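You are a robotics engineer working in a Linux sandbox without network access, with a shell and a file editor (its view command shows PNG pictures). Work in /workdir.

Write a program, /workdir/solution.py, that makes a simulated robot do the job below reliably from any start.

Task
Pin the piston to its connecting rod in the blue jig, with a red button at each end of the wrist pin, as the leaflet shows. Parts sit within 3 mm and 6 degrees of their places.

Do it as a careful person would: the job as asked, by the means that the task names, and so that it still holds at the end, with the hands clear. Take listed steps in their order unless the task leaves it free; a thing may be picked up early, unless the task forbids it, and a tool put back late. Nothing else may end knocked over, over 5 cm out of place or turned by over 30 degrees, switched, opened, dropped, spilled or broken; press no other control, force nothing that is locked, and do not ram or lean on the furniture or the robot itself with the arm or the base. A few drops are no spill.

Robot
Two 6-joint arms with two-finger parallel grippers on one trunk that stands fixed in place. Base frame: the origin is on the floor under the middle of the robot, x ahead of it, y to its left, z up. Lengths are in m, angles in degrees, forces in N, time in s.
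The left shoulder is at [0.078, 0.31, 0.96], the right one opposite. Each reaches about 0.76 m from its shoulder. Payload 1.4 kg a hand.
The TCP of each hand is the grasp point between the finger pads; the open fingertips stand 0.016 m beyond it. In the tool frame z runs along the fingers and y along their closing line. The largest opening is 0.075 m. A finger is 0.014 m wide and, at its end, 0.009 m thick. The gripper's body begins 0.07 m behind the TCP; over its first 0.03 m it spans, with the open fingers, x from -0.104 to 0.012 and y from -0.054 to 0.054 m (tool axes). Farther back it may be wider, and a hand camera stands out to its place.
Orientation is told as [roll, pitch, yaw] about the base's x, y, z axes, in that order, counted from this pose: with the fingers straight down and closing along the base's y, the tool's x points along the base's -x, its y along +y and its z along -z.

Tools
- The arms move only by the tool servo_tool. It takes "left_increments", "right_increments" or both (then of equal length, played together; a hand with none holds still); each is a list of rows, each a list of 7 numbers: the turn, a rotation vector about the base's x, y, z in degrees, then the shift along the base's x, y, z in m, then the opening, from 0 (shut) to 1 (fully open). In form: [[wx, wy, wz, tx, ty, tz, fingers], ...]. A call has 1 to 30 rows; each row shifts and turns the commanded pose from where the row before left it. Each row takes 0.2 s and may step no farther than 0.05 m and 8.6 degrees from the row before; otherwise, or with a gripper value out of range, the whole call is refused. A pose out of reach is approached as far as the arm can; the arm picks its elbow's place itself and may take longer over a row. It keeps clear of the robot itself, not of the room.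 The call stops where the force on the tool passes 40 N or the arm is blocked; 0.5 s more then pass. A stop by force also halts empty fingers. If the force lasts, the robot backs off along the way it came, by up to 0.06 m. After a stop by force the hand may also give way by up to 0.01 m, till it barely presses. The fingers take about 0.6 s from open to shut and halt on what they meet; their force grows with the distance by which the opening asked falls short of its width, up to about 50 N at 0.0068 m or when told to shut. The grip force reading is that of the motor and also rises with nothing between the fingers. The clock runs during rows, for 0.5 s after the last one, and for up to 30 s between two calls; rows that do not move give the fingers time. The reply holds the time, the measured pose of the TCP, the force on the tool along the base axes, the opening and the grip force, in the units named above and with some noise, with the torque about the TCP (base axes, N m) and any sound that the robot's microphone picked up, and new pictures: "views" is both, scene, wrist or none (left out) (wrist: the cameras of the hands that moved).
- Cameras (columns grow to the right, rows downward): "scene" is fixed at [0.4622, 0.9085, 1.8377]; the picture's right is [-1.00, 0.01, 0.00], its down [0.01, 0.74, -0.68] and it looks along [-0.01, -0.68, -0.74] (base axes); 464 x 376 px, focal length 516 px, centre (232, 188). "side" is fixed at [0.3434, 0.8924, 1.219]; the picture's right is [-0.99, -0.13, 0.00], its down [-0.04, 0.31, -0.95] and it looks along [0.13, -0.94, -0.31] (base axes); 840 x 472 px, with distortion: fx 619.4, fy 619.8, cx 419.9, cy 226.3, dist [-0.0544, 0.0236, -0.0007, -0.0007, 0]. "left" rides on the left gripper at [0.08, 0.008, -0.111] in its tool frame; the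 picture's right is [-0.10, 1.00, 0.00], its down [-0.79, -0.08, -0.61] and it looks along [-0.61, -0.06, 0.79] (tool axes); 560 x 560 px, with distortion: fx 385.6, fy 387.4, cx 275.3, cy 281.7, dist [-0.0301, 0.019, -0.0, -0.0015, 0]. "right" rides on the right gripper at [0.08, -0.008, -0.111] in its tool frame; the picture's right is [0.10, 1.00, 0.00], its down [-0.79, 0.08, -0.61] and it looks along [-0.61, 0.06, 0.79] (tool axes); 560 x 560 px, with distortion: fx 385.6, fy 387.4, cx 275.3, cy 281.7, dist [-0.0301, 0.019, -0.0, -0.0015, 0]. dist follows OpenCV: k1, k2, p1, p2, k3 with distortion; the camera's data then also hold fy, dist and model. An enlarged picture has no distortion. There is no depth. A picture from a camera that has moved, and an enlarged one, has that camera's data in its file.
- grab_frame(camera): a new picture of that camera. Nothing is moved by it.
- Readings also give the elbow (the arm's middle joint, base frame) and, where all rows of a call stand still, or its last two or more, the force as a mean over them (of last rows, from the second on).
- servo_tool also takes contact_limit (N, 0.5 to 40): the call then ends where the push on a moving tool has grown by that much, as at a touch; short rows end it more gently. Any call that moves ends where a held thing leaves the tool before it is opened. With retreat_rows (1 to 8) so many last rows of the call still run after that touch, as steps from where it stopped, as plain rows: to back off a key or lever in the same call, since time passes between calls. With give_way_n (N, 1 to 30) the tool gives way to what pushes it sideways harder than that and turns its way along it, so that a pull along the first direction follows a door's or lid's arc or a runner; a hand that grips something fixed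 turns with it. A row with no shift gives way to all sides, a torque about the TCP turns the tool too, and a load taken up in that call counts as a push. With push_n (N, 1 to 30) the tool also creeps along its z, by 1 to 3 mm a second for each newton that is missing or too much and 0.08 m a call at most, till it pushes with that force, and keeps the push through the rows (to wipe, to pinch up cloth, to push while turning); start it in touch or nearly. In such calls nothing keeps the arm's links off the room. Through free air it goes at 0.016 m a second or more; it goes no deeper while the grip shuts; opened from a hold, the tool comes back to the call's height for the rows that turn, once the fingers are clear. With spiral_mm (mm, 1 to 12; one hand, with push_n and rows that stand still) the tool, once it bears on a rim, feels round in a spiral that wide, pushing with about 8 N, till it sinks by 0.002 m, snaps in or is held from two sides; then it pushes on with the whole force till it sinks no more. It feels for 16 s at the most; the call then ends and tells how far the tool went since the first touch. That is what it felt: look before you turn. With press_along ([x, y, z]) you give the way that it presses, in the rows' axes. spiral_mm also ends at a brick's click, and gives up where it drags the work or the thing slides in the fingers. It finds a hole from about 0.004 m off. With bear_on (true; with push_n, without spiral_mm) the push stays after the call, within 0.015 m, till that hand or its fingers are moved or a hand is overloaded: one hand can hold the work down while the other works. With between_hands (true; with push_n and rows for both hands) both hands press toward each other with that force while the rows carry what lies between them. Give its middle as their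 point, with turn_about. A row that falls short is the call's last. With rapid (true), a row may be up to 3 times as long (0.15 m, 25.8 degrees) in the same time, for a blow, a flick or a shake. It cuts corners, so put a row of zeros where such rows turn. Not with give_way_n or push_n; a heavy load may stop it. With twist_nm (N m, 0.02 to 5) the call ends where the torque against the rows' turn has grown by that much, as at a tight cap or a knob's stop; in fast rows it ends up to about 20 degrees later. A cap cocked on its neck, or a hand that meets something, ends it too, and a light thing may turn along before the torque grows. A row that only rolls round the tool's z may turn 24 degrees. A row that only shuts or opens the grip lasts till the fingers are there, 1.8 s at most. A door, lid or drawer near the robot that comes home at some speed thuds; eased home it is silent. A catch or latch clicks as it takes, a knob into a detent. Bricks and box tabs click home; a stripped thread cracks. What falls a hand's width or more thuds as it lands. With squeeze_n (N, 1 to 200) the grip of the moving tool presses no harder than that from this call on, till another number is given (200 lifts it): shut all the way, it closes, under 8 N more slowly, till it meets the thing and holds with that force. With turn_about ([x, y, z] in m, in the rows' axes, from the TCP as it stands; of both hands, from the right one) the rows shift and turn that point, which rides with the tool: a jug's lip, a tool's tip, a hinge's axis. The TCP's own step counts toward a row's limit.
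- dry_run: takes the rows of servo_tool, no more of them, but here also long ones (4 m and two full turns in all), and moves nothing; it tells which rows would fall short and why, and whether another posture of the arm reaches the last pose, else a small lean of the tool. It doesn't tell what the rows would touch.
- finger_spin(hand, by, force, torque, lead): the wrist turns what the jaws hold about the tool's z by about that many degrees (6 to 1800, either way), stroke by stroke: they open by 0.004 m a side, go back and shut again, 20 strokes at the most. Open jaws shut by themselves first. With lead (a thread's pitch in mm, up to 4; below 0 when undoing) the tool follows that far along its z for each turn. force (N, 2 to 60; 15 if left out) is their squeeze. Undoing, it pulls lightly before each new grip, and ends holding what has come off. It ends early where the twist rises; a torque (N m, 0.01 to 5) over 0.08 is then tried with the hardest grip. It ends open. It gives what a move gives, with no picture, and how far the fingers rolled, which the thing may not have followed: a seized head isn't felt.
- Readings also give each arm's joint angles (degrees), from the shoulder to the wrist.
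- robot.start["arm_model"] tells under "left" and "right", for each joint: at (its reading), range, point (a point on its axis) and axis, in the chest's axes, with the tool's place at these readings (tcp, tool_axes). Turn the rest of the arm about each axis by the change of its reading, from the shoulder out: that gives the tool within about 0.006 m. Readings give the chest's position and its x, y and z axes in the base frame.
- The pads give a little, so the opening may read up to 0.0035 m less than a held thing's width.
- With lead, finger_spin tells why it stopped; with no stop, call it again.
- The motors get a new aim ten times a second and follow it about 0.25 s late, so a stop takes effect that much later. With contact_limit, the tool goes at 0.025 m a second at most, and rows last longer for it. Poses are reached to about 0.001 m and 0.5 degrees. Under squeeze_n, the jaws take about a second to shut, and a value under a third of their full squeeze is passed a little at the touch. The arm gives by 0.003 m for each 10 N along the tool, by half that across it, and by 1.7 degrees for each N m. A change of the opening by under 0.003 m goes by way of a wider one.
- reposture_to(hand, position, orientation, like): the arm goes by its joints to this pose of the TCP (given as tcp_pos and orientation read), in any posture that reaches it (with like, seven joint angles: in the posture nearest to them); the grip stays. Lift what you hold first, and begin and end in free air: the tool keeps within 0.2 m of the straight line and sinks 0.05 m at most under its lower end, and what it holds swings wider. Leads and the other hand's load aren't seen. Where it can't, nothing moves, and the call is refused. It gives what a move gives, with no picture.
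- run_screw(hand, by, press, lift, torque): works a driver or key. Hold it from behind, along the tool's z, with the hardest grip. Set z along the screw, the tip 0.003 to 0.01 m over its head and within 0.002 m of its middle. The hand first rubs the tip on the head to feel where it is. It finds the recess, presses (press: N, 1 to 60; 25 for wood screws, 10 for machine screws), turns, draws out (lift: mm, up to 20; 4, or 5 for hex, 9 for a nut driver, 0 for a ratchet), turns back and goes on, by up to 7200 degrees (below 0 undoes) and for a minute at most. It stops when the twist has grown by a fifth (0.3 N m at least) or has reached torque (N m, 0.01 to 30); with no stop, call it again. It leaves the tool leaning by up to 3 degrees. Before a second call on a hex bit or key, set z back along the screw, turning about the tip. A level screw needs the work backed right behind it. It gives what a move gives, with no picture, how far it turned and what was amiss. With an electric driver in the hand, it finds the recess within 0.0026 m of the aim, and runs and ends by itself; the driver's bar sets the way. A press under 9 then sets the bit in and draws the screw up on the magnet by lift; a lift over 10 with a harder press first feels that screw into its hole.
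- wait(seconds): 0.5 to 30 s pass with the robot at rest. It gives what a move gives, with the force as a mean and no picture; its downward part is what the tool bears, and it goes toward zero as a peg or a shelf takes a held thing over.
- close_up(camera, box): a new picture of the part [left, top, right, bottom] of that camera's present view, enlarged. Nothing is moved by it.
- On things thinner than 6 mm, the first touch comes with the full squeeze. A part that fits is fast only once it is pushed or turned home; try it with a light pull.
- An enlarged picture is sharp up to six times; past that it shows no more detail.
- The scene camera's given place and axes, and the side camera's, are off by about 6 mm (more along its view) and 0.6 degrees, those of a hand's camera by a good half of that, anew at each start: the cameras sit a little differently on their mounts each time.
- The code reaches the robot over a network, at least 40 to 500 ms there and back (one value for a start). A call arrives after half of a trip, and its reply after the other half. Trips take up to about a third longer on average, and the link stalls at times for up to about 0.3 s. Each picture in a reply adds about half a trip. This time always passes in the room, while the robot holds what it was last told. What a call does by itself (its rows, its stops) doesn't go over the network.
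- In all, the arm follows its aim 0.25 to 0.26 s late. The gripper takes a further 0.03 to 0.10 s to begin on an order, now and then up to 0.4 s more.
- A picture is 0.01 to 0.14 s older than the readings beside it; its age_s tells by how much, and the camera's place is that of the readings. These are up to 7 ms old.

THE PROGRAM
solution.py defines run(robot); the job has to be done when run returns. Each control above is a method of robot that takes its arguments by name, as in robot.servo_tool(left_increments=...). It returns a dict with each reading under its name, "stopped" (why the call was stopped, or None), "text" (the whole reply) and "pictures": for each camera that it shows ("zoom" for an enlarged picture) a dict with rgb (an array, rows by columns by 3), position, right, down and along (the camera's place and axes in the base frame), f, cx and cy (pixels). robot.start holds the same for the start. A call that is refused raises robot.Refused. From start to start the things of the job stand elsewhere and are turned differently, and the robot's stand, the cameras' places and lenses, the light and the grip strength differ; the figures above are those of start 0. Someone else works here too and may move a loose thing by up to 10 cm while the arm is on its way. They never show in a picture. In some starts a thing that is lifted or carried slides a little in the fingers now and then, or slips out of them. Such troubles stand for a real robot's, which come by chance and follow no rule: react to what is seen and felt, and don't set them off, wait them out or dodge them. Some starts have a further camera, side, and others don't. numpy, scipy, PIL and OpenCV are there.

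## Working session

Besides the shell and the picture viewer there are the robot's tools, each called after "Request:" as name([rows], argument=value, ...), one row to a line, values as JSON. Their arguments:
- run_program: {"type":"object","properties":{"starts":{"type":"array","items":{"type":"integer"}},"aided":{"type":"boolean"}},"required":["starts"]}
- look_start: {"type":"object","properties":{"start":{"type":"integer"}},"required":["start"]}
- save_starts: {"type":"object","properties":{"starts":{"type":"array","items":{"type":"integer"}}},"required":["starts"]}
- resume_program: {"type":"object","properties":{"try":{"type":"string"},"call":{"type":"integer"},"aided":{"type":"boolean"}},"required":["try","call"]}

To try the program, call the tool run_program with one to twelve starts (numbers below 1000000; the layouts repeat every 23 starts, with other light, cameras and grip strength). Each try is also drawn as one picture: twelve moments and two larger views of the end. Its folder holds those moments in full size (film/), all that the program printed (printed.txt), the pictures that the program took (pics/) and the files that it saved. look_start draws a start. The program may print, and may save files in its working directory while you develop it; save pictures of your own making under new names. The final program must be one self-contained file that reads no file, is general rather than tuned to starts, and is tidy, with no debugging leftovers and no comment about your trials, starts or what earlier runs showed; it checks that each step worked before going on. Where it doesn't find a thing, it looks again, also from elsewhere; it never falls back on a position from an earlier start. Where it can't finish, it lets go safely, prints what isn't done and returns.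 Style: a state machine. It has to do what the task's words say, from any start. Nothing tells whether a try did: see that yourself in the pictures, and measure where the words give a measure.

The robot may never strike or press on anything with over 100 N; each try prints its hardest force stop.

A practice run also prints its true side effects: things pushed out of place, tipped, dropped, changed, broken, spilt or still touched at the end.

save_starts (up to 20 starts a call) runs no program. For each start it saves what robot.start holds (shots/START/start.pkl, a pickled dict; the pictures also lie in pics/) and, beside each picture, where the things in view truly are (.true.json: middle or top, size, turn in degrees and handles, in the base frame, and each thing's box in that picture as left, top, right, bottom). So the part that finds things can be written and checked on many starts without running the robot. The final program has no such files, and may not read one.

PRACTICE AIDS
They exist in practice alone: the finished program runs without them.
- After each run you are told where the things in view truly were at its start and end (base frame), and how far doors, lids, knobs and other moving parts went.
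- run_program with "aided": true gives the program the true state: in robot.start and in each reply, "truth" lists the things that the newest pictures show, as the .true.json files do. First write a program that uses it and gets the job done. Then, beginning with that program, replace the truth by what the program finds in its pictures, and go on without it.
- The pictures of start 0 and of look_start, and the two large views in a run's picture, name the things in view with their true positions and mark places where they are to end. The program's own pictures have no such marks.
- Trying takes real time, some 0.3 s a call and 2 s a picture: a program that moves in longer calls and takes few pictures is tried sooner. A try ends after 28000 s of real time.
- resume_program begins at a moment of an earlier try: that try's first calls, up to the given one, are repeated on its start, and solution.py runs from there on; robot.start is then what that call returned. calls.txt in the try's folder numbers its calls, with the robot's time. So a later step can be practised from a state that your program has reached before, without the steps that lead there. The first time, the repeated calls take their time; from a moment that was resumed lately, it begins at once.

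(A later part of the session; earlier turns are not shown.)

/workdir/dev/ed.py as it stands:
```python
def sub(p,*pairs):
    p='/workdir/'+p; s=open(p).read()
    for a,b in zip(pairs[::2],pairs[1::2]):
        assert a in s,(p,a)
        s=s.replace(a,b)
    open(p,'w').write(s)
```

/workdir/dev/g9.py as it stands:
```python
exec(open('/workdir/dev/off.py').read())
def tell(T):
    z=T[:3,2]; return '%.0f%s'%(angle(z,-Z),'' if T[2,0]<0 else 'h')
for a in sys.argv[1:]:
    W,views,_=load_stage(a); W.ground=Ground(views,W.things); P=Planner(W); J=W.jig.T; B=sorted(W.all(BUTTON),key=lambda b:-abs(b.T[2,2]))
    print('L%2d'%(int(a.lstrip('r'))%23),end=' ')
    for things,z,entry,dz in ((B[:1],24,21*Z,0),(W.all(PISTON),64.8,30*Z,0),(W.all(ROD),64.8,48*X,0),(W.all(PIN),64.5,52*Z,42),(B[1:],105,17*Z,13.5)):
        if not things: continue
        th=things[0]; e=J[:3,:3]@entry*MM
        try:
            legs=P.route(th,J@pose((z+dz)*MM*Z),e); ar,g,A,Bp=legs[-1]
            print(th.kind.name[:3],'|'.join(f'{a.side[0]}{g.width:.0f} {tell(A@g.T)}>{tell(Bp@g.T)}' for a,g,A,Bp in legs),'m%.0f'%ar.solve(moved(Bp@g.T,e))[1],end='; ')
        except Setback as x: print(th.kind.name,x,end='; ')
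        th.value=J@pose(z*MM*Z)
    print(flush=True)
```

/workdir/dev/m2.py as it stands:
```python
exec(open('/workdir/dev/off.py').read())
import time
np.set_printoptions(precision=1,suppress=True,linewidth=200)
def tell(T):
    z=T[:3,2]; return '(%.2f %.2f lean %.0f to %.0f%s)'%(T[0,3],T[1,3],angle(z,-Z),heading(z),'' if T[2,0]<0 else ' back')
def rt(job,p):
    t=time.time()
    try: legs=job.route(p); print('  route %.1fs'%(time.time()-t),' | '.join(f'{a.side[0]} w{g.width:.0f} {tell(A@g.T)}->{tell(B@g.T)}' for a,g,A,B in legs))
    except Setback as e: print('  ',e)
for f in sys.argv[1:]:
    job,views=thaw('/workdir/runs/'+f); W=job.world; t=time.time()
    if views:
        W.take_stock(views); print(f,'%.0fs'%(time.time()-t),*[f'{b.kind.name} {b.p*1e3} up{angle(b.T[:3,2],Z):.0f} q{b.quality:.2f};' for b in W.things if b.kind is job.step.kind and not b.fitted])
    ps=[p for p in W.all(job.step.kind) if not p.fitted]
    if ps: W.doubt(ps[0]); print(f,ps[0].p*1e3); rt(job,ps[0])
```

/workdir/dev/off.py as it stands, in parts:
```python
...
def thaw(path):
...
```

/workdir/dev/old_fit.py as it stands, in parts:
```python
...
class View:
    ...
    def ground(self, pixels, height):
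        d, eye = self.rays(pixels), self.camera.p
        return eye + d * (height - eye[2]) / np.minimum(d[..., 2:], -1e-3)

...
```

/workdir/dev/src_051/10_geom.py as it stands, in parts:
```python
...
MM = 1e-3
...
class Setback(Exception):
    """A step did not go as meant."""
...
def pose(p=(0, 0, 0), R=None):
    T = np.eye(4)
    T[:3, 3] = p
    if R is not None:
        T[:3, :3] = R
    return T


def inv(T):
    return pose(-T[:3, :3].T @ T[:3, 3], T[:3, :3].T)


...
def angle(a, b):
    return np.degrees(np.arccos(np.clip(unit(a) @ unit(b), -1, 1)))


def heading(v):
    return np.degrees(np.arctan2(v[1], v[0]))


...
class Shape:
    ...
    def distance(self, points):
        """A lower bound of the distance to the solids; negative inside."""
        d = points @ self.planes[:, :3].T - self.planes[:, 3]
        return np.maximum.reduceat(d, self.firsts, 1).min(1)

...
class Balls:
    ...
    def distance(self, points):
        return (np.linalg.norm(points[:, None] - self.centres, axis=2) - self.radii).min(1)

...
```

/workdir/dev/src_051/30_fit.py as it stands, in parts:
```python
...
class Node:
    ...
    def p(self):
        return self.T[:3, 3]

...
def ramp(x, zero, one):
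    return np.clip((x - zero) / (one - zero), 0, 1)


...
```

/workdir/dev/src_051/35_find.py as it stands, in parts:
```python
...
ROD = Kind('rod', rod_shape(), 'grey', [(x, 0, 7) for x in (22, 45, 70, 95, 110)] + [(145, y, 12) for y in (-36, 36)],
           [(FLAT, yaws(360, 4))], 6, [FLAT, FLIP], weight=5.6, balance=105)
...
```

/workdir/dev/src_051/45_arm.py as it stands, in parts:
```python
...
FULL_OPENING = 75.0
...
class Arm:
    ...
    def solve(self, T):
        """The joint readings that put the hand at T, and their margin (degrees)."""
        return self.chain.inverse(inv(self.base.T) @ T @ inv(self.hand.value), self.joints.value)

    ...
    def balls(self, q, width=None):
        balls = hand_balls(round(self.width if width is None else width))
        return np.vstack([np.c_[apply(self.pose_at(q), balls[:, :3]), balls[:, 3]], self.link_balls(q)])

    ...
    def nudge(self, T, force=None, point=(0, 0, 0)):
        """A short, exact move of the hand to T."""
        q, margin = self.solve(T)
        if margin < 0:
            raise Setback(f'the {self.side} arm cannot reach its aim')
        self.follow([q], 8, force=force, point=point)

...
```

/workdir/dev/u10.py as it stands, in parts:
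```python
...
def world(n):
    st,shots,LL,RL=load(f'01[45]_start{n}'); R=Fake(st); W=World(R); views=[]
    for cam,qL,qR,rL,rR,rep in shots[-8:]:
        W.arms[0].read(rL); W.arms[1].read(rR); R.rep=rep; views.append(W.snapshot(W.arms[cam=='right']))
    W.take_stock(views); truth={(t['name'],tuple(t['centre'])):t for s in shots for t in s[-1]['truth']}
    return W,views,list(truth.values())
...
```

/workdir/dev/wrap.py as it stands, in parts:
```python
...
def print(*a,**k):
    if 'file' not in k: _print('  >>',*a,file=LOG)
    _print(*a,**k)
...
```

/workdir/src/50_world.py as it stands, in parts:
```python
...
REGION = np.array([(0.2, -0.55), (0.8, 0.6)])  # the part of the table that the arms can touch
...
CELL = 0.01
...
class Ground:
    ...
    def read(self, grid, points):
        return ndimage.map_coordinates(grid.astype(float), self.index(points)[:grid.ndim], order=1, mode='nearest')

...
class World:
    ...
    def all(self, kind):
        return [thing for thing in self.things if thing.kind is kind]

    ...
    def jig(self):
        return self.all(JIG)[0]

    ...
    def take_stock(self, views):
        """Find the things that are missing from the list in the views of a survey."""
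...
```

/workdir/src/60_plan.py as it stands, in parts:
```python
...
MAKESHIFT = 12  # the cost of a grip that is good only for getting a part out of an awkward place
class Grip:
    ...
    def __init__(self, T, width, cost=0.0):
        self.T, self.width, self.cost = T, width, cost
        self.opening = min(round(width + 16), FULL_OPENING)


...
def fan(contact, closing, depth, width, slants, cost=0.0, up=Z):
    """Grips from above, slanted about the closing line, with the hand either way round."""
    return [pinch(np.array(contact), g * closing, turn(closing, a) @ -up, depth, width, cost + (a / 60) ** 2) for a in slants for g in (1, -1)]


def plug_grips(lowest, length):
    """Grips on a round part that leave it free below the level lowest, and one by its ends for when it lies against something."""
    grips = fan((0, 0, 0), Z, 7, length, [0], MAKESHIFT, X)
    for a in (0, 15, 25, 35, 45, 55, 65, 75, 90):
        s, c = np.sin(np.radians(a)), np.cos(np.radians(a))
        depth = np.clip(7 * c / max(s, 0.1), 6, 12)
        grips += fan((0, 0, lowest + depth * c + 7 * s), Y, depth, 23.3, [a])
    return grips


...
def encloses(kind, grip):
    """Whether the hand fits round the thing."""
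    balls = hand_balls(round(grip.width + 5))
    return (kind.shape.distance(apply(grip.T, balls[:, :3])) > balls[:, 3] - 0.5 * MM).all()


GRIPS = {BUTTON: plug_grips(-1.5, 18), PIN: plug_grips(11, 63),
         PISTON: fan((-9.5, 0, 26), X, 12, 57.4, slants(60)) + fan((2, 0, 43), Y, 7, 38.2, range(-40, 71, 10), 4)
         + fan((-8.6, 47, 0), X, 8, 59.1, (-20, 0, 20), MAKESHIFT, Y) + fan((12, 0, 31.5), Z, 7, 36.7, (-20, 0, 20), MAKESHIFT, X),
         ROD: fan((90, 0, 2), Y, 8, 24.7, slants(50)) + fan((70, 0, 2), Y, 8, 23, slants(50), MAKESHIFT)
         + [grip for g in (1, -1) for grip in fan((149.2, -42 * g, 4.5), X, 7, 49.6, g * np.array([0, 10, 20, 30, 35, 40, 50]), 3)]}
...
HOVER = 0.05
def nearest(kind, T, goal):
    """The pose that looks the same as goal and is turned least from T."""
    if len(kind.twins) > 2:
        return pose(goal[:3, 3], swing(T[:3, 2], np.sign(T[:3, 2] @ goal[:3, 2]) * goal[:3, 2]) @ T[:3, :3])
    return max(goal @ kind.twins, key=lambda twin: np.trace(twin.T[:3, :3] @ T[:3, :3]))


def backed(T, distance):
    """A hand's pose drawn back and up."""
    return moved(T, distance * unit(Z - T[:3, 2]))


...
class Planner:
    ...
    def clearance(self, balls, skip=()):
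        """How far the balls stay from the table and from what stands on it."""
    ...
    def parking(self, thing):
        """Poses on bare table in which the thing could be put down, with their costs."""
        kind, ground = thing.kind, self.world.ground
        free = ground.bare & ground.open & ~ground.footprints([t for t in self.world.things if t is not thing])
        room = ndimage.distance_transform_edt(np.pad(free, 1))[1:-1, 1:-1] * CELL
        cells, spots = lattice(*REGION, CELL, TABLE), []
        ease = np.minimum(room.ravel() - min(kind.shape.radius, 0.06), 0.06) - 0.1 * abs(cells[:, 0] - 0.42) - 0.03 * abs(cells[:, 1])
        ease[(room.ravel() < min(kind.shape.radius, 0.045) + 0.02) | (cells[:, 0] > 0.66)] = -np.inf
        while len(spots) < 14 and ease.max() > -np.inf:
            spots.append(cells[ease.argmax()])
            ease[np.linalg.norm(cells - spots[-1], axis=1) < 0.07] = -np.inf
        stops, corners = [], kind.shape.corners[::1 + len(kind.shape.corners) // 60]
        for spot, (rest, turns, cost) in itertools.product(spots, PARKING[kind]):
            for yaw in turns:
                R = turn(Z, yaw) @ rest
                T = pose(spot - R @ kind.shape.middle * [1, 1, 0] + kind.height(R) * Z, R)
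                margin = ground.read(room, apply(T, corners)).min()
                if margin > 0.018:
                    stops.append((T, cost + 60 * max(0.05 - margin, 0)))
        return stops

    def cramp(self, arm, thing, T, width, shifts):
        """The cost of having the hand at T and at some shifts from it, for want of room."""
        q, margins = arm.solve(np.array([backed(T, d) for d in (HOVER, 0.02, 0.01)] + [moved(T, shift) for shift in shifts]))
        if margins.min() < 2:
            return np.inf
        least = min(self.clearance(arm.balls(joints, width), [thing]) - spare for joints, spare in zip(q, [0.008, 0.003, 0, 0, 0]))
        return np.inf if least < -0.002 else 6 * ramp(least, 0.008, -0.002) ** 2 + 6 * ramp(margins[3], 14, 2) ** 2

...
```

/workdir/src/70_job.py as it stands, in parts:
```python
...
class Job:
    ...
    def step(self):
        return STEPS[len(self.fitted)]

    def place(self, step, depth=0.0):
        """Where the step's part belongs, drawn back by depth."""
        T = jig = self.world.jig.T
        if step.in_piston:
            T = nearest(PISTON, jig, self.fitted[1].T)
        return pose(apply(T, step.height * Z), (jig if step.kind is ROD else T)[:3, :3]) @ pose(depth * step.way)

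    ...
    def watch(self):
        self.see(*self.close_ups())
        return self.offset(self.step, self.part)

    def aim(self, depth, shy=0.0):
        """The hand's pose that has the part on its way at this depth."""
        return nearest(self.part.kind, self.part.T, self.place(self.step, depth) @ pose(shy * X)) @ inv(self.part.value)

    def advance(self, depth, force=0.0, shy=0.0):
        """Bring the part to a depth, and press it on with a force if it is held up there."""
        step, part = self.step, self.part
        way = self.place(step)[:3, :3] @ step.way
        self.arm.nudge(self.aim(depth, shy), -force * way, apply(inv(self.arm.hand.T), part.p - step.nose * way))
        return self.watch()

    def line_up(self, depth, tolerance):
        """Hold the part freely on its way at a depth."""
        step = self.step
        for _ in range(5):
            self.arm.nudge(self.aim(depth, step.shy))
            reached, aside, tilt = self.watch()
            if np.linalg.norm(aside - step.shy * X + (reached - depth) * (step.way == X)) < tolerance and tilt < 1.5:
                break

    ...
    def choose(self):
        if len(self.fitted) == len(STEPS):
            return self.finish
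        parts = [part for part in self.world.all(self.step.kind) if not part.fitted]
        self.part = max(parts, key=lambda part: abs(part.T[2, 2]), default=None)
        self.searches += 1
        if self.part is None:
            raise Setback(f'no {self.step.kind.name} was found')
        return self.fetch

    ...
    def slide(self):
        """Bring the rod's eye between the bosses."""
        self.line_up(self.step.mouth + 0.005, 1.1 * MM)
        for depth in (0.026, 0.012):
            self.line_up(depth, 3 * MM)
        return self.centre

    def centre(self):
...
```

```bash
cd /workdir; export OMP_NUM_THREADS=1; grep -E "^==|>>|!!|LOST|route|stock" runs/052_start283/log.txt | tail -25 | cut -c1-260; cat > dev/k5.py <<'E'
exec(open('/workdir/dev/off.py').read())
np.set_printoptions(precision=1,suppress=True,linewidth=200)
job,views=thaw('/workdir/runs/'+sys.argv[1]); W,P=job.world,job.planner
if views: W.take_stock(views)
th=[p for p in W.all(job.step.kind) if not p.fitted][0]
print(inv(W.jig.T)@th.T, [(t.kind.name,(t.p*1e3).round()) for t in W.things])
grips=[g for g in GRIPS[th.kind] if encloses(th.kind,g)]
rows=[]
for a in W.arms:
  for g in grips:
    for k,tw in enumerate(th.kind.twins):
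        T=th.T@tw@g.T
        if T[2,2]>-0.3: continue
        q,m=a.solve(T)
        if m>-5:
            qq,ms=a.solve(np.array([backed(T,d) for d in (HOVER,0.02,0.01)]+[T]))
            cl=[round(P.clearance(a.balls(j,g.opening),[th])*1e3) for j in qq]
            rows.append((min(cl),a.side,'w',g.width,'lean %.0f to %.0f'%(angle(T[:3,2],-Z),heading(T[:3,2])),'back' if T[2,0]>0 else '','m %.0f'%m,ms.round(),'clear',cl,'cramp %.1f'%P.cramp(a,th,T,g.opening,[0*Z])))
rows.sort(key=lambda r:-r[0])
print(len(rows))
for r in rows[:25]: print(*r)
E
timeout 300 python3 dev/k5.py 052_start283/sv_339.pkl
```

```text
== recover #407 t=1522 cpu=299 step 4
== survey #407 t=1522 cpu=299 step 4
  stock 44s jig [554.8 179.3 729.5] up0; strip [405.7 159.8 730.7] up0; rod [554.8 178.7 793.6] up0; piston [554.7 177.7 794.1] up1; cradle [405.8 304.  729.9] up0; button [554.6 178.8 754.1] up1; pin [557.1 180.  793.6] up0; button [521.2 128.  753.4] up89;
== choose #441 t=1683 cpu=323 step 4
== fetch #441 t=1683 cpu=323 step 4
  >> Setback: no grip that is within reach leads to the jig.
== recover #441 t=1683 cpu=331 step 4
== survey #441 t=1683 cpu=331 step 4
  stock 34s jig [554.7 179.2 729.5] up0; strip [405.5 159.8 730.7] up0; rod [554.6 178.4 793.5] up0; piston [555.  177.8 794. ] up1; cradle [405.8 304.  729.9] up0; button [554.4 178.6 754.1] up1; pin [557.1 180.  793.6] up0; button [521.5 127.9 752.8] up87;
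== choose #475 t=1849 cpu=355 step 4
== fetch #475 t=1849 cpu=355 step 4
  >> Setback: no grip that is within reach leads to the jig.
== recover #475 t=1849 cpu=363 step 4
== survey #475 t=1849 cpu=363 step 4
  stock 25s jig [554.7 179.1 729.5] up0; strip [405.5 159.9 730.7] up0; rod [554.7 178.5 793.6] up0; piston [554.6 177.5 794.2] up1; cradle [405.9 304.1 729.9] up0; button [554.4 178.5 754.1] up1; pin [557.1 180.  793.6] up0; button [520.8 127.9 753.5] up88;
== choose #509 t=2008 cpu=387 step 4
== fetch #509 t=2008 cpu=387 step 4
  >> Setback: no grip that is within reach leads to the jig.
== recover #509 t=2008 cpu=394 step 4
== survey #509 t=2008 cpu=394 step 4
  stock 75s jig [554.6 179.  729.5] up0; strip [405.3 159.9 730.7] up0; rod [554.4 178.3 793.5] up0; piston [554.9 177.5 794. ] up1; cradle [405.9 304.  729.9] up0; button [554.3 178.4 754.1] up1; pin [557.1 180.  793.6] up0; button [520.9 127.6 753.4] up88;
== choose #543 t=2172 cpu=457 step 4
== fetch #543 t=2172 cpu=457 step 4
  >> Setback: no grip that is within reach leads to the jig.
== recover #543 t=2172 cpu=465 step 4
[[-0.1  0.3 -0.9  0.1]
 [ 0.  -0.9 -0.3 -0. ]
 [-1.  -0.   0.1  0. ]
 [ 0.   0.   0.   1. ]] [('jig', array([555., 180., 730.])), ('strip', array([406., 160., 731.])), ('rod', array([555., 179., 793.])), ('piston', array([556., 178., 794.])), ('cradle', array([406., 304., 730.])), ('button', array([555., 179., 754.])), ('pin', array([557., 180., 794.])), ('button', array([522., 128., 753.]))]
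180
-3 left w 18 lean 47 to 21  m 42 [41. 42. 42. 42.] clear [7, 0, -3, -3] cramp inf
-3 left w 18 lean 47 to 21  m 42 [41. 42. 42. 42.] clear [7, 0, -3, -3] cramp inf
-3 right w 18 lean 47 to 21  m 21 [28. 24. 23. 21.] clear [7, 0, -3, -3] cramp inf
-3 right w 18 lean 47 to 21  m 21 [28. 24. 23. 21.] clear [7, 0, -3, -3] cramp inf
-4 right w 23.3 lean 42 to 63  m 26 [32. 29. 27. 26.] clear [6, -3, -4, -4] cramp inf
-5 left w 23.3 lean 64 to -44  m 26 [31. 28. 27. 26.] clear [0, -2, -5, -5] cramp inf
-5 left w 23.3 lean 59 to -34  m 33 [38. 35. 34. 33.] clear [-1, -2, -4, -5] cramp inf
-5 left w 23.3 lean 54 to -24  m 42 [41. 44. 43. 42.] clear [0, 0, -5, -5] cramp inf
-5 left w 23.3 lean 43 to -33  m 57 [53. 55. 56. 57.] clear [-1, -2, -2, -5] cramp inf
-5 left w 23.3 lean 63 to -8  m 26 [30. 27. 27. 26.] clear [9, 0, -5, -5] cramp inf
-5 left w 23.3 lean 50 to -12  m 52 [48. 51. 52. 52.] clear [4, 3, -5, -5] cramp inf
-5 left w 23.3 lean 38 to -20  m 62 [60. 62. 62. 62.] clear [3, 1, 0, -5] cramp inf
-5 left w 23.3 lean 62 to 3  m 37 [42. 39. 38. 37.] clear [14, 1, -5, -5] cramp inf
-5 left w 23.3 lean 48 to 1  m 53 [52. 53. 53. 53.] clear [11, 4, -5, -5] cramp inf
-5 left w 23.3 lean 34 to -4  m 64 [64. 64. 64. 64.] clear [7, 2, -1, -5] cramp inf
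-5 left w 23.3 lean 62 to 3 back m 11 [ 9. 10. 10. 11.] clear [5, -2, -5, -5] cramp inf
-5 left w 23.3 lean 48 to 1 back m 3 [2. 3. 3. 3.] clear [-1, -2, -5, -5] cramp inf
-5 left w 23.3 lean 62 to 20  m 1 [-3. -1.  0.  1.] clear [12, 0, -5, -5] cramp inf
-5 left w 23.3 lean 62 to 20  m 2 [-1.  0.  1.  2.] clear [10, -1, -5, -5] cramp inf
-5 right w 23.3 lean 63 to -8  m -1 [-4. -2. -1. -1.] clear [9, 0, -5, -5] cramp inf
-5 right w 23.3 lean 50 to -12  m -5 [-7. -6. -5. -5.] clear [4, 3, -5, -5] cramp inf
-5 right w 23.3 lean 62 to 3  m 7 [5. 6. 6. 7.] clear [14, 1, -5, -5] cramp inf
-5 right w 23.3 lean 48 to 1  m 2 [1. 2. 2. 2.] clear [11, 4, -5, -5] cramp inf
-5 right w 23.3 lean 34 to -4  m 1 [0. 1. 1. 1.] clear [6, 2, -1, -5] cramp inf
-5 right w 23.3 lean 64 to 37  m 43 [43. 43. 43. 43.] clear [17, -1, -5, -5] cramp inf
```

```bash
cd /workdir; grep -nE "^==|>>|!!|LOST|route" runs/052_start295/log.txt | cut -c1-200 | sed -n 15,50p; awk '/== slide/{c++} c==1' runs/052_start295/log.txt | head -60 | cut -c1-260
```

```text
85:  route 2.3s r w38 (0.36 0.17 lean 49 to 84)->(0.50 -0.04 lean 40 to 89 back)
86:== present #97 t=345 cpu=110 step 1
100:== enter #113 t=394 cpu=116 step 1
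113:== lower #125 t=416 cpu=121 step 1
119:== check #131 t=434 cpu=122 step 1
122:== choose #133 t=434 cpu=124 step 2
123:== fetch #133 t=434 cpu=124 step 2
124:  route 0.5s r w25 (0.38 -0.34 lean 30 to -1)->(0.36 -0.34 lean 30 to -80) | r w25 (0.36 -0.35 lean 10 to 100)->(0.50 -0.13 lean 10 to 89)
136:== carry #147 t=485 cpu=127 step 2
138:  route 0.7s r w25 (0.38 -0.34 lean 29 to -1)->(0.36 -0.34 lean 30 to -100) | r w25 (0.36 -0.35 lean 10 to 80)->(0.50 -0.13 lean 10 to 89)
139:== park #148 t=485 cpu=127 step 2
149:== fetch #161 t=536 cpu=134 step 2
150:  route 1.2s r w25 (0.36 -0.35 lean 9 to 83)->(0.50 -0.13 lean 10 to 89)
160:== carry #173 t=578 cpu=136 step 2
162:  route 3.2s r w25 (0.36 -0.35 lean 10 to 81)->(0.50 -0.13 lean 10 to 89)
163:== present #174 t=578 cpu=137 step 2
174:== slide #187 t=624 cpu=145 step 2
206:  >> Setback: the right arm has met something.
207:== recover #219 t=692 cpu=161 step 2
211:== carry #223 t=707 cpu=161 step 2
213:  route 1.5s r w24 (0.51 -0.15 lean 12 to 84)->(0.50 -0.12 lean 11 to 89)
214:== present #224 t=707 cpu=162 step 2
237:== slide #246 t=757 cpu=174 step 2
272:  >> Setback: the right arm has met something.
273:== recover #281 t=832 cpu=192 step 2
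277:== carry #285 t=846 cpu=192 step 2
279:  route 0.8s r w24 (0.49 -0.15 lean 16 to 97)->(0.50 -0.12 lean 15 to 92)
280:== present #286 t=846 cpu=193 step 2
294:== slide #299 t=878 cpu=200 step 2
310:== centre #314 t=910 cpu=209 step 2
329:== check #335 t=956 cpu=219 step 2
332:== choose #337 t=956 cpu=220 step 3
333:== fetch #337 t=956 cpu=220 step 3
334:  route 8.1s r w23 (0.42 0.02 lean 25 to -30)->(0.50 -0.03 lean 25 to 29)
346:== carry #349 t=1013 cpu=228 step 3
348:  route 2.0s r w22 (0.42 0.02 lean 25 to -31)->(0.50 -0.03 lean 25 to 29)
== slide #187 t=624 cpu=145 step 2
  move #188 r want [ 1.5  6.3 -0.4] left [-0.6  0.4 -5.2] 0.6d bias [ 0.2  0.3  0.3 -0.5  0.1 -0.2] F [-2.8 -0.6 -5.7] w24.1
  look #190 7.0s jig0.76/0.7 str0.68/0.3 rod0.79/1.3 pis0.79/0.9 but0.81/0.7 pin0.75/0.8 
    offset depth 48.7 (mouth 36) aside [0.  0.7 0.4] tilt 0.9
  move #191 r want [ 0.8  7.2 -0.5] left [-1.8  2.5 -1.4] 0.5d bias [ 0.4  0.1  0.5 -0.5 -0.2 -0.1] F [ 2.4  1.6 -3.8] w24.1
  look #193 9.8s jig0.78/0.7 str0.66/0.3 rod0.79/1.3 pis0.79/0.9 but0.81/0.7 pin0.75/0.8 
    offset depth 43.6 (mouth 36) aside [ 0.  -0.9 -0.2] tilt 0.7
  move #194 r want [ 1.2  2.  -0.6] left [ 0.9  0.2 -1. ] 0.5d bias [ 0.2  0.1  0.5 -0.5 -0.4 -0.4] F [-2.9 -1.6 -5. ] w24.1
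  look #196 8.5s jig0.77/0.7 str0.67/0.3 rod0.79/1.3 pis0.79/0.9 but0.81/0.8 pin0.75/0.8 
    offset depth 41.2 (mouth 36) aside [ 0.  -1.5  0.7] tilt 0.3
  move #197 r want [ 1.6 -0.2 -0.9] left [ 0.4 -1.9 -2.2] 0.5d bias [ 0.1  0.2  0.5 -0.5 -0.3 -0.2] F [ 1.2  0.4 -4.1] w24.1
  look #199 6.8s jig0.77/0.7 str0.67/0.3 rod0.79/1.3 pis0.78/0.9 but0.81/0.8 pin0.76/0.8 
    offset depth 41.1 (mouth 36) aside [ 0.  -2.4  0.6] tilt 0.4
  move #200 r want [ 2.  -0.4 -0.9] left [ 1.4 -0.3 -2.8] 0.5d bias [ 0.1  0.4  0.2 -0.5 -0.2 -0.5] F [-0.1  0.9 -3.4] w24.1
  look #202 8.6s jig0.78/0.7 str0.69/0.3 rod0.79/1.3 pis0.78/0.9 but0.81/0.6 pin0.76/0.8 
    offset depth 40.6 (mouth 36) aside [ 0.  -1.2  1.4] tilt 0.5
  move #203 r want [ 1.9 14.6 -1.2] left [ 3.3  5.4 -2.3] 1.3d bias [ 0.2  0.5 -0.4 -0.5 -0.5 -0.5] F [-2.7 -1.3 -3.6] w24.1
  look #205 8.4s jig0.77/0.6 str0.67/0.3 rod0.78/1.3 pis0.79/0.9 but0.81/0.9 pin0.76/0.8 
    offset depth 34.6 (mouth 36) aside [ 0.  -1.1 -1.4] tilt 1.4
  move #206 r want [ 1.8  8.2 -0.6] left [ 1.6  7.2 -2. ] 1.4d bias [ 0.5  0.   0.5 -0.5 -0.5 -0.3] F [-0.8 -2.8 -3.7] w24.1
  look #208 7.2s jig0.77/0.6 str0.68/0.3 rod0.78/1.3 pis0.79/0.9 but0.81/0.8 pin0.77/0.8 
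    offset depth 34.6 (mouth 36) aside [ 0.  -1.1 -1. ] tilt 1.4
  move #209 r want [ 1.8  8.2 -0.7] left [ 1.9  8.1 -0.4] 1.5d bias [ 0.5  0.1  0.2 -0.3 -0.4 -0.3] F [-1.3 -2.3 -2.1] w24.1
  look #211 6.8s jig0.77/0.6 str0.66/0.3 rod0.78/1.3 pis0.79/0.9 but0.80/0.8 pin0.76/0.8 
    offset depth 34.5 (mouth 36) aside [ 0.  -0.5 -1.5] tilt 1.7
  move #212 r want [ 1.7  8.1 -0.7] left [ 2.2  8.7 -0.5] 1.7d bias [ 0.5  0.1  0.2 -0.3 -0.4 -0.3] F [-0.6 -2.8 -2. ] w24.1
  look #214 6.6s jig0.78/0.6 str0.66/0.3 rod0.78/1.3 pis0.79/0.9 but0.80/0.8 pin0.75/0.8 
    offset depth 34.6 (mouth 36) aside [ 0.  -0.7 -1.4] tilt 1.6
  move #215 r want [ 1.8  8.1 -0.7] left [ 2.3  8.7 -0.5] 1.7d bias [ 0.5  0.1  0.2 -0.3 -0.4 -0.3] F [ 0.3 -1.7 -0.9] w24.1
  look #217 3.5s jig0.79/0.6 str0.66/0.3 rod0.78/1.3 pis0.79/0.9 but0.80/0.8 pin0.75/0.8 
    offset depth 34.5 (mouth 36) aside [ 0.  -0.7 -1.4] tilt 1.6
  move #219 r want [ 2.1 22.1 -0.8] left [-0.2 19.1 -0.4] 3.7d bias [ 0.5  0.1  0.2 -0.3 -0.4 -0.3] F [ 5.  -0.6  0.1] w24.1
  >> Setback: the right arm has met something.
== recover #219 t=692 cpu=161 step 2
    offset depth 34.0 (mouth 36) aside [ 0.   1.7 -4.8] tilt 4.0
  move #222 r want [ -0.4 -15.6  -0.7] left [ -1.1 -11.5  -2.1] 1.4d bias [ 0.5  0.1  0.2 -0.3 -0.4 -0.3] F [-1.4  0.6 -2.8] push [0. 0. 0.] w24.1
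  move #223 r want [-0.1 -1.9 19.9] left [-6.3 -4.1  7.3] 1.7d bias [ 0.5 -0.5 -0.   0.5  0.3  0.1] F [ 0.3 -0.3 -6.6] w24.1
== carry #223 t=707 cpu=161 step 2
  look #224 2.4s jig0.72/0.2 str0.63/0.9 rod0.78/0.6 cra0.85/0.1 but0.82/0.2 
  route 1.5s r w24 (0.51 -0.15 lean 12 to 84)->(0.50 -0.12 lean 11 to 89)
== present #224 t=707 cpu=162 step 2
  way r 0.1s to (0.50 -0.17 lean 11 to 89) n1 lack 0
  move #225 r want [ -5.6 -16.9  12.3] left [-3.8 -8.1  2.8] 1.7d bias [ 0.1 -0.5  0.2  0.5  0.5  0.4] F [-0.3 -0.8 -6. ] w24.1
  way l 0.9s to (0.36 0.08 lean 26 to -45) n1 lack 0
  move #227 l want [182.8  63.1  -4.1] left [0.7 0.6 1.3] 0.9d bias [-0.2 -0.2 -0.5  0.2  0.2 -0.2] F [-0.4  0.1 -0.6] w74.7
  look #229 10.6s jig0.75/0.8 str0.70/1.7 rod0.72/1.3 pis0.75/1.0 cra0.83/0.1 but0.80/1.6 pin0.73/1.0 
  look #231 7.2s jig0.76/0.6 str0.69/0.4 rod0.77/1.2 pis0.77/1.0 but0.87/0.1 pin0.81/0.1 
    offset depth 40.3 (mouth 36) aside [ 0.   3.8 26. ] tilt 2.1
  move #232 r want [ -5.3  -7.6 -23.4] left [-6.5 -3.5 -7.3] 1.4d bias [-0.  -0.   0.5  0.5  0.4  0.4] F [-2.  -0.1 -4.8] w24.1
  look #234 8.7s jig0.76/0.7 str0.69/0.4 rod0.77/1.2 pis0.78/1.0 but0.86/0.1 pin0.81/0.1 
    offset depth 44.7 (mouth 36) aside [0.  5.2 6.9] tilt 1.5
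  move #235 r want [-5.6 -3.6 -6.6] left [-5.6 -1.2 -6.5] 1.4d bias [-0.1  0.   0.2  0.5  0.5  0.4] F [ 2.3  0.9 -2.6] w24.1
  look #237 6.4s jig0.75/0.8 str0.72/0.4 rod0.77/1.2 pis0.78/1.0 but0.87/0.1 pin0.81/0.1 
    offset depth 46.2 (mouth 36) aside [0.  5.2 6.2] tilt 1.3
  move #238 r want [-5.2 -2.1 -6.1] left [-4.2 -0.5 -5.4] 1.2d bias [-0.1  0.5  0.3  0.5  0.4  0.5] F [-0.6  0.5 -3.8] w24.1
  look #240 6.7s jig0.74/0.7 str0.71/0.4 rod0.77/1.2 pis0.79/1.0 but0.87/0.1 pin0.81/0.1 
    offset depth 48.1 (mouth 36) aside [0.  4.2 6.1] tilt 1.1
  move #241 r want [-4.  -0.2 -6.1] left [-4.7  1.2 -6. ] 1.0d bias [-0.2  0.4  0.2  0.5  0.3  0.2] F [-0.2 -0.1 -1.9] w24.1
  look #243 6.5s jig0.75/0.7 str0.71/0.4 rod0.79/1.2 pis0.79/1.0 but0.87/0.1 pin0.81/0.1 
    offset depth 48.4 (mouth 36) aside [0.  5.  5.5] tilt 1.2
```

```bash
cd /workdir; for r in runs/052_start{304,284,286,287,288,285,289,291} ; do echo $r; awk '/^== /{p=0} /== slide/{p=1} p' $r/log.txt | grep -E "offset|depth" | cut -c1-200; done 2>/dev/null | head -70; sed -n 1,200p dev/mk.sh; ls dev/*.py | head -80
```

```text
runs/052_start304
    offset depth 42.2 (mouth 36) aside [ 0.   1.5 -1. ] tilt 0.2
    offset depth 42.0 (mouth 36) aside [ 0.  -0.4 -0. ] tilt 0.2
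    offset depth 25.5 (mouth 36) aside [ 0.  -0.7 -0.2] tilt 0.3
    offset depth 11.6 (mouth 36) aside [ 0.  -0.2 -0.2] tilt 0.2
runs/052_start284
    offset depth 41.6 (mouth 36) aside [ 0.  -1.  -1.2] tilt 0.3
    offset depth 41.0 (mouth 36) aside [ 0.   0.8 -0.1] tilt 0.3
    offset depth 26.0 (mouth 36) aside [0.  1.3 1.2] tilt 0.2
    offset depth 13.2 (mouth 36) aside [ 0.  -0.2 -0.1] tilt 0.4
runs/052_start286
    offset depth 41.5 (mouth 36) aside [ 0.  -0.6 -0.9] tilt 0.1
    offset depth 25.8 (mouth 36) aside [ 0.  -0.4 -0.3] tilt 0.2
    offset depth 12.5 (mouth 36) aside [ 0.  -0.4 -0.3] tilt 0.2
runs/052_start287
    offset depth 40.9 (mouth 36) aside [ 0.   0.3 -0.8] tilt 0.7
    offset depth 41.6 (mouth 36) aside [ 0.  -1.3 -0.1] tilt 0.9
    offset depth 40.5 (mouth 36) aside [ 0.   0.7 -0.3] tilt 0.9
    offset depth 41.0 (mouth 36) aside [ 0.   0.4 -0. ] tilt 0.2
    offset depth 28.1 (mouth 36) aside [ 0.   1.7 -0.1] tilt 0.2
    offset depth 27.0 (mouth 36) aside [ 0.   0.4 -0.4] tilt 0.2
    offset depth 12.5 (mouth 36) aside [ 0.  -0.6 -0.4] tilt 0.8
runs/052_start288
    offset depth 42.4 (mouth 36) aside [ 0.   1.4 -0.8] tilt 0.2
    offset depth 42.8 (mouth 36) aside [ 0.   1.1 -0.7] tilt 0.3
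    offset depth 42.8 (mouth 36) aside [ 0.   0.6 -0. ] tilt 0.2
    offset depth 39.8 (mouth 36) aside [ 0.  -1.5  1.4] tilt 0.3
    offset depth 39.3 (mouth 36) aside [ 0.  -1.1  0.4] tilt 0.3
    offset depth 28.0 (mouth 36) aside [0.  1.6 0.5] tilt 0.3
    offset depth 25.8 (mouth 36) aside [ 0.  -0.4 -0.3] tilt 0.1
    offset depth 11.9 (mouth 36) aside [ 0.   1.5 -0.3] tilt 0.1
runs/052_start285
    offset depth 44.0 (mouth 36) aside [ 0.   0.5 -0.9] tilt 0.1
    offset depth 42.4 (mouth 36) aside [0.  0.7 0.3] tilt 0.6
    offset depth 39.2 (mouth 36) aside [ 0.  -0.8  0.9] tilt 0.6
    offset depth 41.2 (mouth 36) aside [0.  0.6 0.3] tilt 0.2
    offset depth 27.6 (mouth 36) aside [0.  1.3 0.1] tilt 0.2
    offset depth 25.6 (mouth 36) aside [ 0.  -0.8  0.4] tilt 0.2
    offset depth 12.1 (mouth 36) aside [ 0.  -0.4 -0.1] tilt 0.2
runs/052_start289
    offset depth 41.1 (mouth 36) aside [ 0.  -1.2  1.2] tilt 0.1
    offset depth 40.0 (mouth 36) aside [ 0.  -0.6  0.7] tilt 0.2
    offset depth 40.8 (mouth 36) aside [ 0.  -0.2  1. ] tilt 0.2
    offset depth 26.6 (mouth 36) aside [ 0.  -0.4  2.1] tilt 0.4
    offset depth 13.1 (mouth 36) aside [0.  0.2 1.3] tilt 0.6
    offset depth 12.3 (mouth 36) aside [ 0.  -0.6  1.3] tilt 0.4
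runs/052_start291
    offset depth 41.2 (mouth 36) aside [0.  0.5 0.2] tilt 0.1
    offset depth 26.7 (mouth 36) aside [ 0.  -0.6 -0.1] tilt 0.2
    offset depth 13.2 (mouth 36) aside [ 0.   0.4 -0.4] tilt 0.1
#!/bin/bash
# mk.sh 'json options'  -> dev build;  mk.sh final -> clean build
cd /workdir
if [ "$1" = final ]; then cat src/[0-9]*.py > solution.py; else (cat src/[0-9]*.py; echo; echo "OPTIONS=${1:-{\}}"; cat dev/wrap.py) > solution.py; fi
python3 -m py_compile solution.py && echo built $(wc -l < solution.py) $1
dev/a1.py
dev/a2.py
dev/base.py
dev/e1.py
dev/e10.py
dev/e11.py
dev/e12.py
dev/e2.py
dev/e3.py
dev/e4.py
dev/e5.py
dev/e6.py
dev/e7.py
dev/e8.py
dev/e9.py
dev/ed.py
dev/fd.py
dev/g1.py
dev/g2.py
dev/g3.py
dev/g4.py
dev/g5.py
dev/g6.py
dev/g7.py
dev/g8.py
dev/g9.py
dev/h1.py
dev/h2.py
dev/jump.py
dev/k1.py
dev/k2.py
dev/k3.py
dev/k4.py
dev/k5.py
dev/k6.py
dev/k7.py
dev/kin.py
dev/look.py
dev/m1.py
dev/m2.py
dev/m3.py
dev/off.py
dev/old_fit.py
dev/plot.py
dev/pm.py
dev/q1.py
dev/s1.py
dev/s2.py
dev/s20.py
dev/s21.py
dev/s22.py
dev/s23.py
dev/s24.py
dev/s25.py
dev/s26.py
dev/sc1.py
dev/sheet.py
dev/t1.py
dev/t10.py
dev/t11.py
dev/t12.py
dev/t13.py
dev/t14.py
dev/t15.py
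dev/t16.py
dev/t17.py
dev/t18.py
dev/t19.py
dev/t2.py
dev/t20.py
dev/t21.py
dev/t3.py
dev/t4.py
dev/t5.py
dev/t6.py
dev/t7.py
dev/t8.py
dev/t9.py
dev/tr.py
dev/u1.py
```

```bash
cd /workdir; rm -rf dev/src_052; cp -r src dev/src_052; python3 - <<'E'
import sys; sys.path.insert(0,'dev')
from ed import sub
sub('src/60_plan.py',
"        self.opening = min(round(width + 16), FULL_OPENING)",
"        self.opening = min(round(width + (16 if cost < MAKESHIFT else 10)), FULL_OPENING)",
'''    """Grips on a round part that leave it free below the level lowest, and one by its ends for when it lies against something."""
    grips = fan((0, 0, 0), Z, 7, length, [0], MAKESHIFT, X)
''','''    """Grips on a round part that leave it free below the level lowest, and shallow ones for when it lies against something."""
    grips = fan((0, 0, 0), Z, 5, length, [0], MAKESHIFT, X) + fan((0, 0, 0), Y, 5, 23.3, [0], MAKESHIFT, X)
''',
'''        """Poses on bare table in which the thing could be put down, with their costs."""
''','''        """Poses on bare table in which the thing could be put down, with their costs; what can roll is kept from the front edge."""
''',
'''        stops, corners = [], kind.shape.corners[::1 + len(kind.shape.corners) // 60]
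''','''        stops, corners = [], kind.shape.corners[::1 + len(kind.shape.corners) // 60]
        edge = REGION[0, 0] + CELL * ground.open.any(1).argmax()
''',
'''                    stops.append((T, cost + 60 * max(0.05 - margin, 0)))
''','''                    stops.append((T, cost + 60 * max(0.05 - margin, 0) + 8 * (kind is not ROD) * ramp(spot[0] - edge, 0.18, 0.06)))
''')
sub('src/70_job.py',
'''    def aim(self, depth, shy=0.0):
        """The hand's pose that has the part on its way at this depth."""
        return nearest(self.part.kind, self.part.T, self.place(self.step, depth) @ pose(shy * X)) @ inv(self.part.value)
''','''    def aim(self, depth, shift=0 * X):
        """The hand's pose that has the part at this depth, on its way or at a shift from it."""
        return nearest(self.part.kind, self.part.T, self.place(self.step, depth) @ pose(shift)) @ inv(self.part.value)
''',
"self.arm.nudge(self.aim(depth, shy), -force * way,","self.arm.nudge(self.aim(depth, shy * X), -force * way,",
'''    def line_up(self, depth, tolerance):
        """Hold the part freely on its way at a depth."""
        step = self.step
        for _ in range(5):
            self.arm.nudge(self.aim(depth, step.shy))
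            reached, aside, tilt = self.watch()
            if np.linalg.norm(aside - step.shy * X + (reached - depth) * (step.way == X)) < tolerance and tilt < 1.5:
''','''    def line_up(self, depth, tolerance, lift=0.0):
        """Hold the part freely at a depth, on its way or lifted from it."""
        step = self.step
        shift = step.shy * X + lift * Z
        for _ in range(5):
            self.arm.nudge(self.aim(depth, shift))
            reached, aside, tilt = self.watch()
            if np.linalg.norm(aside - shift + (reached - depth) * (step.way == X)) < tolerance and tilt < 1.5:
''',
'''        self.watch()
        self.line_up(step.mouth + 0.012, 3 * MM)
        return self.slide if step.kind is ROD else self.enter

    def enter(self):
        """Set the part's nose into its hole."""
        step = self.step
''','''        self.watch()
        return self.slide if step.kind is ROD else self.enter

    def enter(self):
        """Set the part's nose into its hole."""
        step = self.step
        self.line_up(step.mouth + 0.012, 3 * MM)
''',
'''        """Bring the rod's eye between the bosses."""
        self.line_up(self.step.mouth + 0.005, 1.1 * MM)
        for depth in (0.026, 0.012):
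            self.line_up(depth, 3 * MM)
        return self.centre
''','''        """Bring the rod down between the platform's rails, and its eye in between the bosses."""
        mouth, lift = self.step.mouth, 0.0
        for _ in range(4):
            self.line_up(mouth + 0.012, 2.5 * MM, 0.009)
            self.line_up(mouth + 0.005, 1.1 * MM, lift)
            self.arm.nudge(self.aim(mouth - 0.01, lift * Z))
            depth, aside, _ = self.watch()
            if depth < mouth - 0.005:
                self.line_up(0.012, 3 * MM)
                return self.centre
            lift = np.clip(lift - aside[2], -2 * MM, 2 * MM)
            self.arm.nudge(self.aim(mouth + 0.012), 0 * Z)
        raise Setback('the rod did not find its way in')
''',
'''        self.part = max(parts, key=lambda part: abs(part.T[2, 2]), default=None)
''','''        in_the_way = [part for part in parts if self.world.jig.distance(part.p[None])[0] < 0.025]
        self.part = max(in_the_way or parts, key=lambda part: abs(part.T[2, 2]), default=None)
''')
E
grep -n "self.aim(" src/70_job.py; grep -n "def distance" -A8 src/30_fit.py src/10_geom.py | head -50; cat dev/off.py | head -40; grep -n "line_up\|aim" dev/wrap.py dev/s26.py
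```

```text
173:        self.arm.nudge(self.aim(depth, shy * X), -force * way, apply(inv(self.arm.hand.T), part.p - step.nose * way))
181:            self.arm.nudge(self.aim(depth, shift))
334:            self.arm.nudge(self.aim(mouth - 0.01, lift * Z))
340:            self.arm.nudge(self.aim(mouth + 0.012), 0 * Z)
358:            self.arm.nudge(moved(self.aim(0), [*shift, 0]), 0 * Z)
440:                arm.nudge(self.aim(self.step.mouth + 0.012), 0 * Z)
src/30_fit.py:46:    def distance(self, points):
src/30_fit.py-47-        return self.shape.distance(apply(inv(self.T), points))
src/30_fit.py-48-
src/30_fit.py-49-    def hides(self, points, eye, skin=None):
src/30_fit.py-50-        back = inv(self.T)
src/30_fit.py-51-        return self.shape.hides(apply(back, points), apply(back, eye), self.shape.skin if skin is None else skin)
src/30_fit.py-52-
src/30_fit.py-53-
src/30_fit.py-54-def ramp(x, zero, one):
--
src/10_geom.py:179:    def distance(self, points):
src/10_geom.py-180-        """A lower bound of the distance to the solids; negative inside."""
src/10_geom.py-181-        d = points @ self.planes[:, :3].T - self.planes[:, 3]
src/10_geom.py-182-        return np.maximum.reduceat(d, self.firsts, 1).min(1)
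src/10_geom.py-183-
src/10_geom.py-184-    def hides(self, points, eye, skin=0.15 * MM):
src/10_geom.py-185-        """Whether the solids, shrunk by skin, stand between each point and the eye."""
src/10_geom.py-186-        ray = eye - points
src/10_geom.py-187-        along = np.clip(((self.middle - points) * ray).sum(1) / (ray * ray).sum(1), 0, 1)
--
src/10_geom.py:212:    def distance(self, points):
src/10_geom.py-213-        return (np.linalg.norm(points[:, None] - self.centres, axis=2) - self.radii).min(1)
src/10_geom.py-214-
src/10_geom.py-215-    def hides(self, points, eye, skin):
src/10_geom.py-216-        ray, offset = points - eye, self.centres - eye
src/10_geom.py-217-        square = (ray * ray).sum(1, keepdims=True)
src/10_geom.py-218-        along = np.clip(ray @ offset.T / square, 0, 1)
src/10_geom.py-219-        return ((offset ** 2).sum(1) - along * (2 * ray @ offset.T - along * square) < self.radii ** 2).any(1)
exec(open('/workdir/dev/v.py').read())
cv2.setNumThreads(1)
KINDS={k.name:k for k in (JIG,CRADLE,STRIP,PISTON,ROD,PIN,BUTTON)}
class Fake:
    n=0; truth=[]
    def __init__(s,st=None): s.start=st
    def grab_frame(s,camera): return s.rep
class Un(pickle.Unpickler):
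    def persistent_load(s,p):
        return {'robot':lambda:s.robot,'kind':lambda n:KINDS[n],'shape':lambda n:KINDS[n].shape,'class':lambda n:globals()[n],'fwd':lambda:None,'step':lambda i:STEPS[i]}[p[0]](*p[1:])
def thaw(path):
    path=glob.glob(path)[0]
    u=Un(open(path,'rb')); u.robot=Fake(pickle.load(open((glob.glob(os.path.dirname(path)+'/start.pkl')+['/workdir/dev/start.pkl'])[0],'rb'))); o,state,n=u.load()
    job,views=o if isinstance(o,tuple) else (o,[])
    for a in job.world.arms:
        a.joints.forward=functools.lru_cache(maxsize=32)(a.chain.forward)
    for nd in job.world.belief.nodes+[x for v in views for x in [v.camera,*v.screens]]:
        for c in nd.chain():
            if isinstance(c,Joints): c.forward=c.owner.forward
    for v in views: v.rgb=cv2.imdecode(v.rgb,1); v.unexplained=np.ones(v.rgb.shape[:2],np.float32)
    fresh=Job(u.robot)
    for k,v in fresh.__dict__.items(): job.__dict__.setdefault(k,v)
    for k,v in fresh.world.__dict__.items(): job.world.__dict__.setdefault(k,v)
    return job,views
def survey_data(n,which=0):
    """world, views, truth for start n"""
    if n<104:
        st,shots,LL,RL=load(f'01[45]_start{n}'); R=Fake(st); W=World(R); views=[]
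        for cam,qL,qR,rL,rR,rep in shots[-8:]:
            W.arms[0].read(rL); W.arms[1].read(rR); R.rep=rep; views.append(W.snapshot(W.arms[cam=='right']))
        tr=[t for s in shots for t in s[-1]['truth']]
    else:
        d=sorted(glob.glob(f'/workdir/runs/*_start{n}/sv_*.pkl'))[0].rsplit('/',1)[0]
        job,views=thaw(sorted(glob.glob(d+'/sv_*.pkl'))[which]); W=job.world
        tr=[t for _,ts in json.load(open(d+'/truth.json')) for t in ts]
    return W,views,list({(t['name'],tuple(np.round(t['centre'],2))):t for t in tr}.values())
def terr(b,truth):
    c=apply(b.T,[{PISTON:-0.0085,ROD:0.0835}.get(b.kind,0),0,0]); ts=[np.array(x['centre']) for x in truth if x['name'].endswith(b.kind.name)]
    return min((c-x for x in ts),key=np.linalg.norm)*1e3 if ts else None
def save_stage(W,views,truth,name):
dev/wrap.py:103:        DATA.write(json.dumps([A.side,A.q.tolist(),A.aim.tolist(),f is not None,A.held.kind.name if A.bearing else None,A.held.value.tolist() if A.bearing else None,A.force.tolist(),A.robot.last[A.side+'_torque']])+'\n')
dev/s26.py:42:    J.line_up(0,1.1*MM); J.arm.nudge(moved(J.aim(0),J.world.jig.T[:3,:3]@np.array([*MODE[1],0])*MM)); J.rest_part(); J.watch(); J.let_go(); return J.check
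```

```bash
cd /workdir; export OMP_NUM_THREADS=1; dev/mk.sh '{}'; (timeout 400 python3 dev/m2.py 052_start283/sv_339.pkl; timeout 400 python3 dev/g9.py 92 93 94 95 96 97 98 99 100 101 ) > /tmp/a.txt 2>&1 & timeout 500 python3 dev/g9.py 102 103 104 105 106 107 108 109 110 111 112 113 114 > /tmp/b.txt 2>&1; wait; cat /tmp/a.txt /tmp/b.txt
```

```text
built 2336 {}
052_start283/sv_339.pkl 24s button [522.2 128.2 752.6] up87 q0.00;
052_start283/sv_339.pkl [522.2 128.2 752.6]
   no grip that is within reach leads to the jig
L 0 but r23 47>45 m16; pis r57 54>30|r57 50>50 m7; rod r25 0h>0h|r50 30>30 m37; pin l23 45>45 m17; but l23 48>45 m22; 
L 1 but l23 38>35 m24; pis l57 10h>10h|l57 40>40 m27; rod r25 10>10|r50 35>35 m30; pin l23 45>45 m29; but l23 41>35 m14; 
L 2 but l23 49>45 m21; pis l57 30h>60|r57 60>60 m18; rod r50 30>30 m35; pin l23 45>45 m16; but l23 20>45 m21; 
L 3 but l23 24>25 m19; pis l57 45>30h|l57 30>30 m22; rod r25 0>0h|r50 35>35 m60; pin l23 35>35 m24; but l23 34>35 m30; 
L 4 but l23 39>35 m22; pis l57 29>30 m5; rod r50 30>30 m37; pin l23 45>45 m28; but l23 41>35 m13; 
L 5 but l23 26>25 m21; pis l38 20h>70|l57 30>30 m23; rod r50 35>35 m59; pin l23 1>0h|l23 25h>65 m61; but l23 39>35 m31; 
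L 6 but r23 52>55 m49; pis l38 24>30|l57 40>40 m25; rod r50 36>35 m66; pin l23 35>35 m12; but r23 3>0|r23 25h>65 m60; 
L 7 but l23 13>15 m16; pis l57 20>20 m20; rod r50 35>35 m37; pin l23 25>25 m18; but l23 47>45h m14; 
L 8 but l23 18>15 m16; pis l57 40h>50|l57 20>20 m19; rod r25 30>30 m22; pin l23 25>25 m19; but l23 17>35 m45; 
L 9 but l23 48>45 m20; pis l57 50>50 m22; rod r50 30>30 m34; pin l23 45>45 m12; but l23 49>45 m17; 
L10 but r23 45>45 m36; pis l38 30h>60|l57 40>40 m25; rod r50 35>35 m66; pin l23 35>35 m12; but l23 39>35 m18; 
L11 but l23 27>25 m40; pis l38 53>30 m18; rod r25 10h>10h|r25 30>30 m28; pin l23 26>25 m24; but l23 27>25 m30; 
L12 but l23 26>25 m25; pis l57 40>20h|l57 30>30 m28; rod r50 30>30 m35; pin l23 35>35 m29; but l23 29>25 m15; 
L13 but r23 48>45 m54; pis l38 50>40h|l57 30>30 m27; rod r25 20>20 m23; pin l23 35>35 m31; but l23 30>25 m17; 
L14 but l23 35>35 m22; pis l57 41>40 m25; rod r50 36>35 m27; pin l23 45>45 m27; but l23 46>45 m32; 
L15 but l23 39>35 m29; pis l57 2>65|l57 25h>40 m28; rod r50 30>30 m58; pin l23 35>35 m15; but l23 40>35 m20; 
L16 but l23 38>35 m21; pis l57 30>40 m23; rod r50 31>30 m39; pin l23 46>45 m27; but l23 24h>65 m63; 
L17 but l23 27>25 m29; pis l57 21>20 m13; rod r50 31>30 m40; pin l23 25>25 m12; but l23 30>25 m18; 
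L18 but l23 27>25 m25; pis l57 20>30 m30; rod r25 0>0h|r50 35>35 m50; pin l23 34>35 m30; but l23 23>25 m16; 
L19 but r23 26>25 m24; pis r38 50>40h m8; rod r25 30>30|r25 10>10 m28; pin l23 35>35 m22; but r23 27>25 m22; 
L20 but l23 27>25 m17; pis l57 20>20 m2; rod r25 1h>0h|r50 35>35 m25; pin l23 35>35 m20; but l23 6>35 m26; 
L21 but l23 40>35 m20; pis l57 10h>0h|l57 40>40 m23; rod r25 30>30|r50 35>35 m29; pin l23 46>45 m25; but l23 50>45 m30; 
L22 but l23 18>15 m32; pis l57 10>0h|l57 10>10 m17; rod r50 35>35 m54; pin l23 15>15 m14; but l23 11>15 m20; 
```

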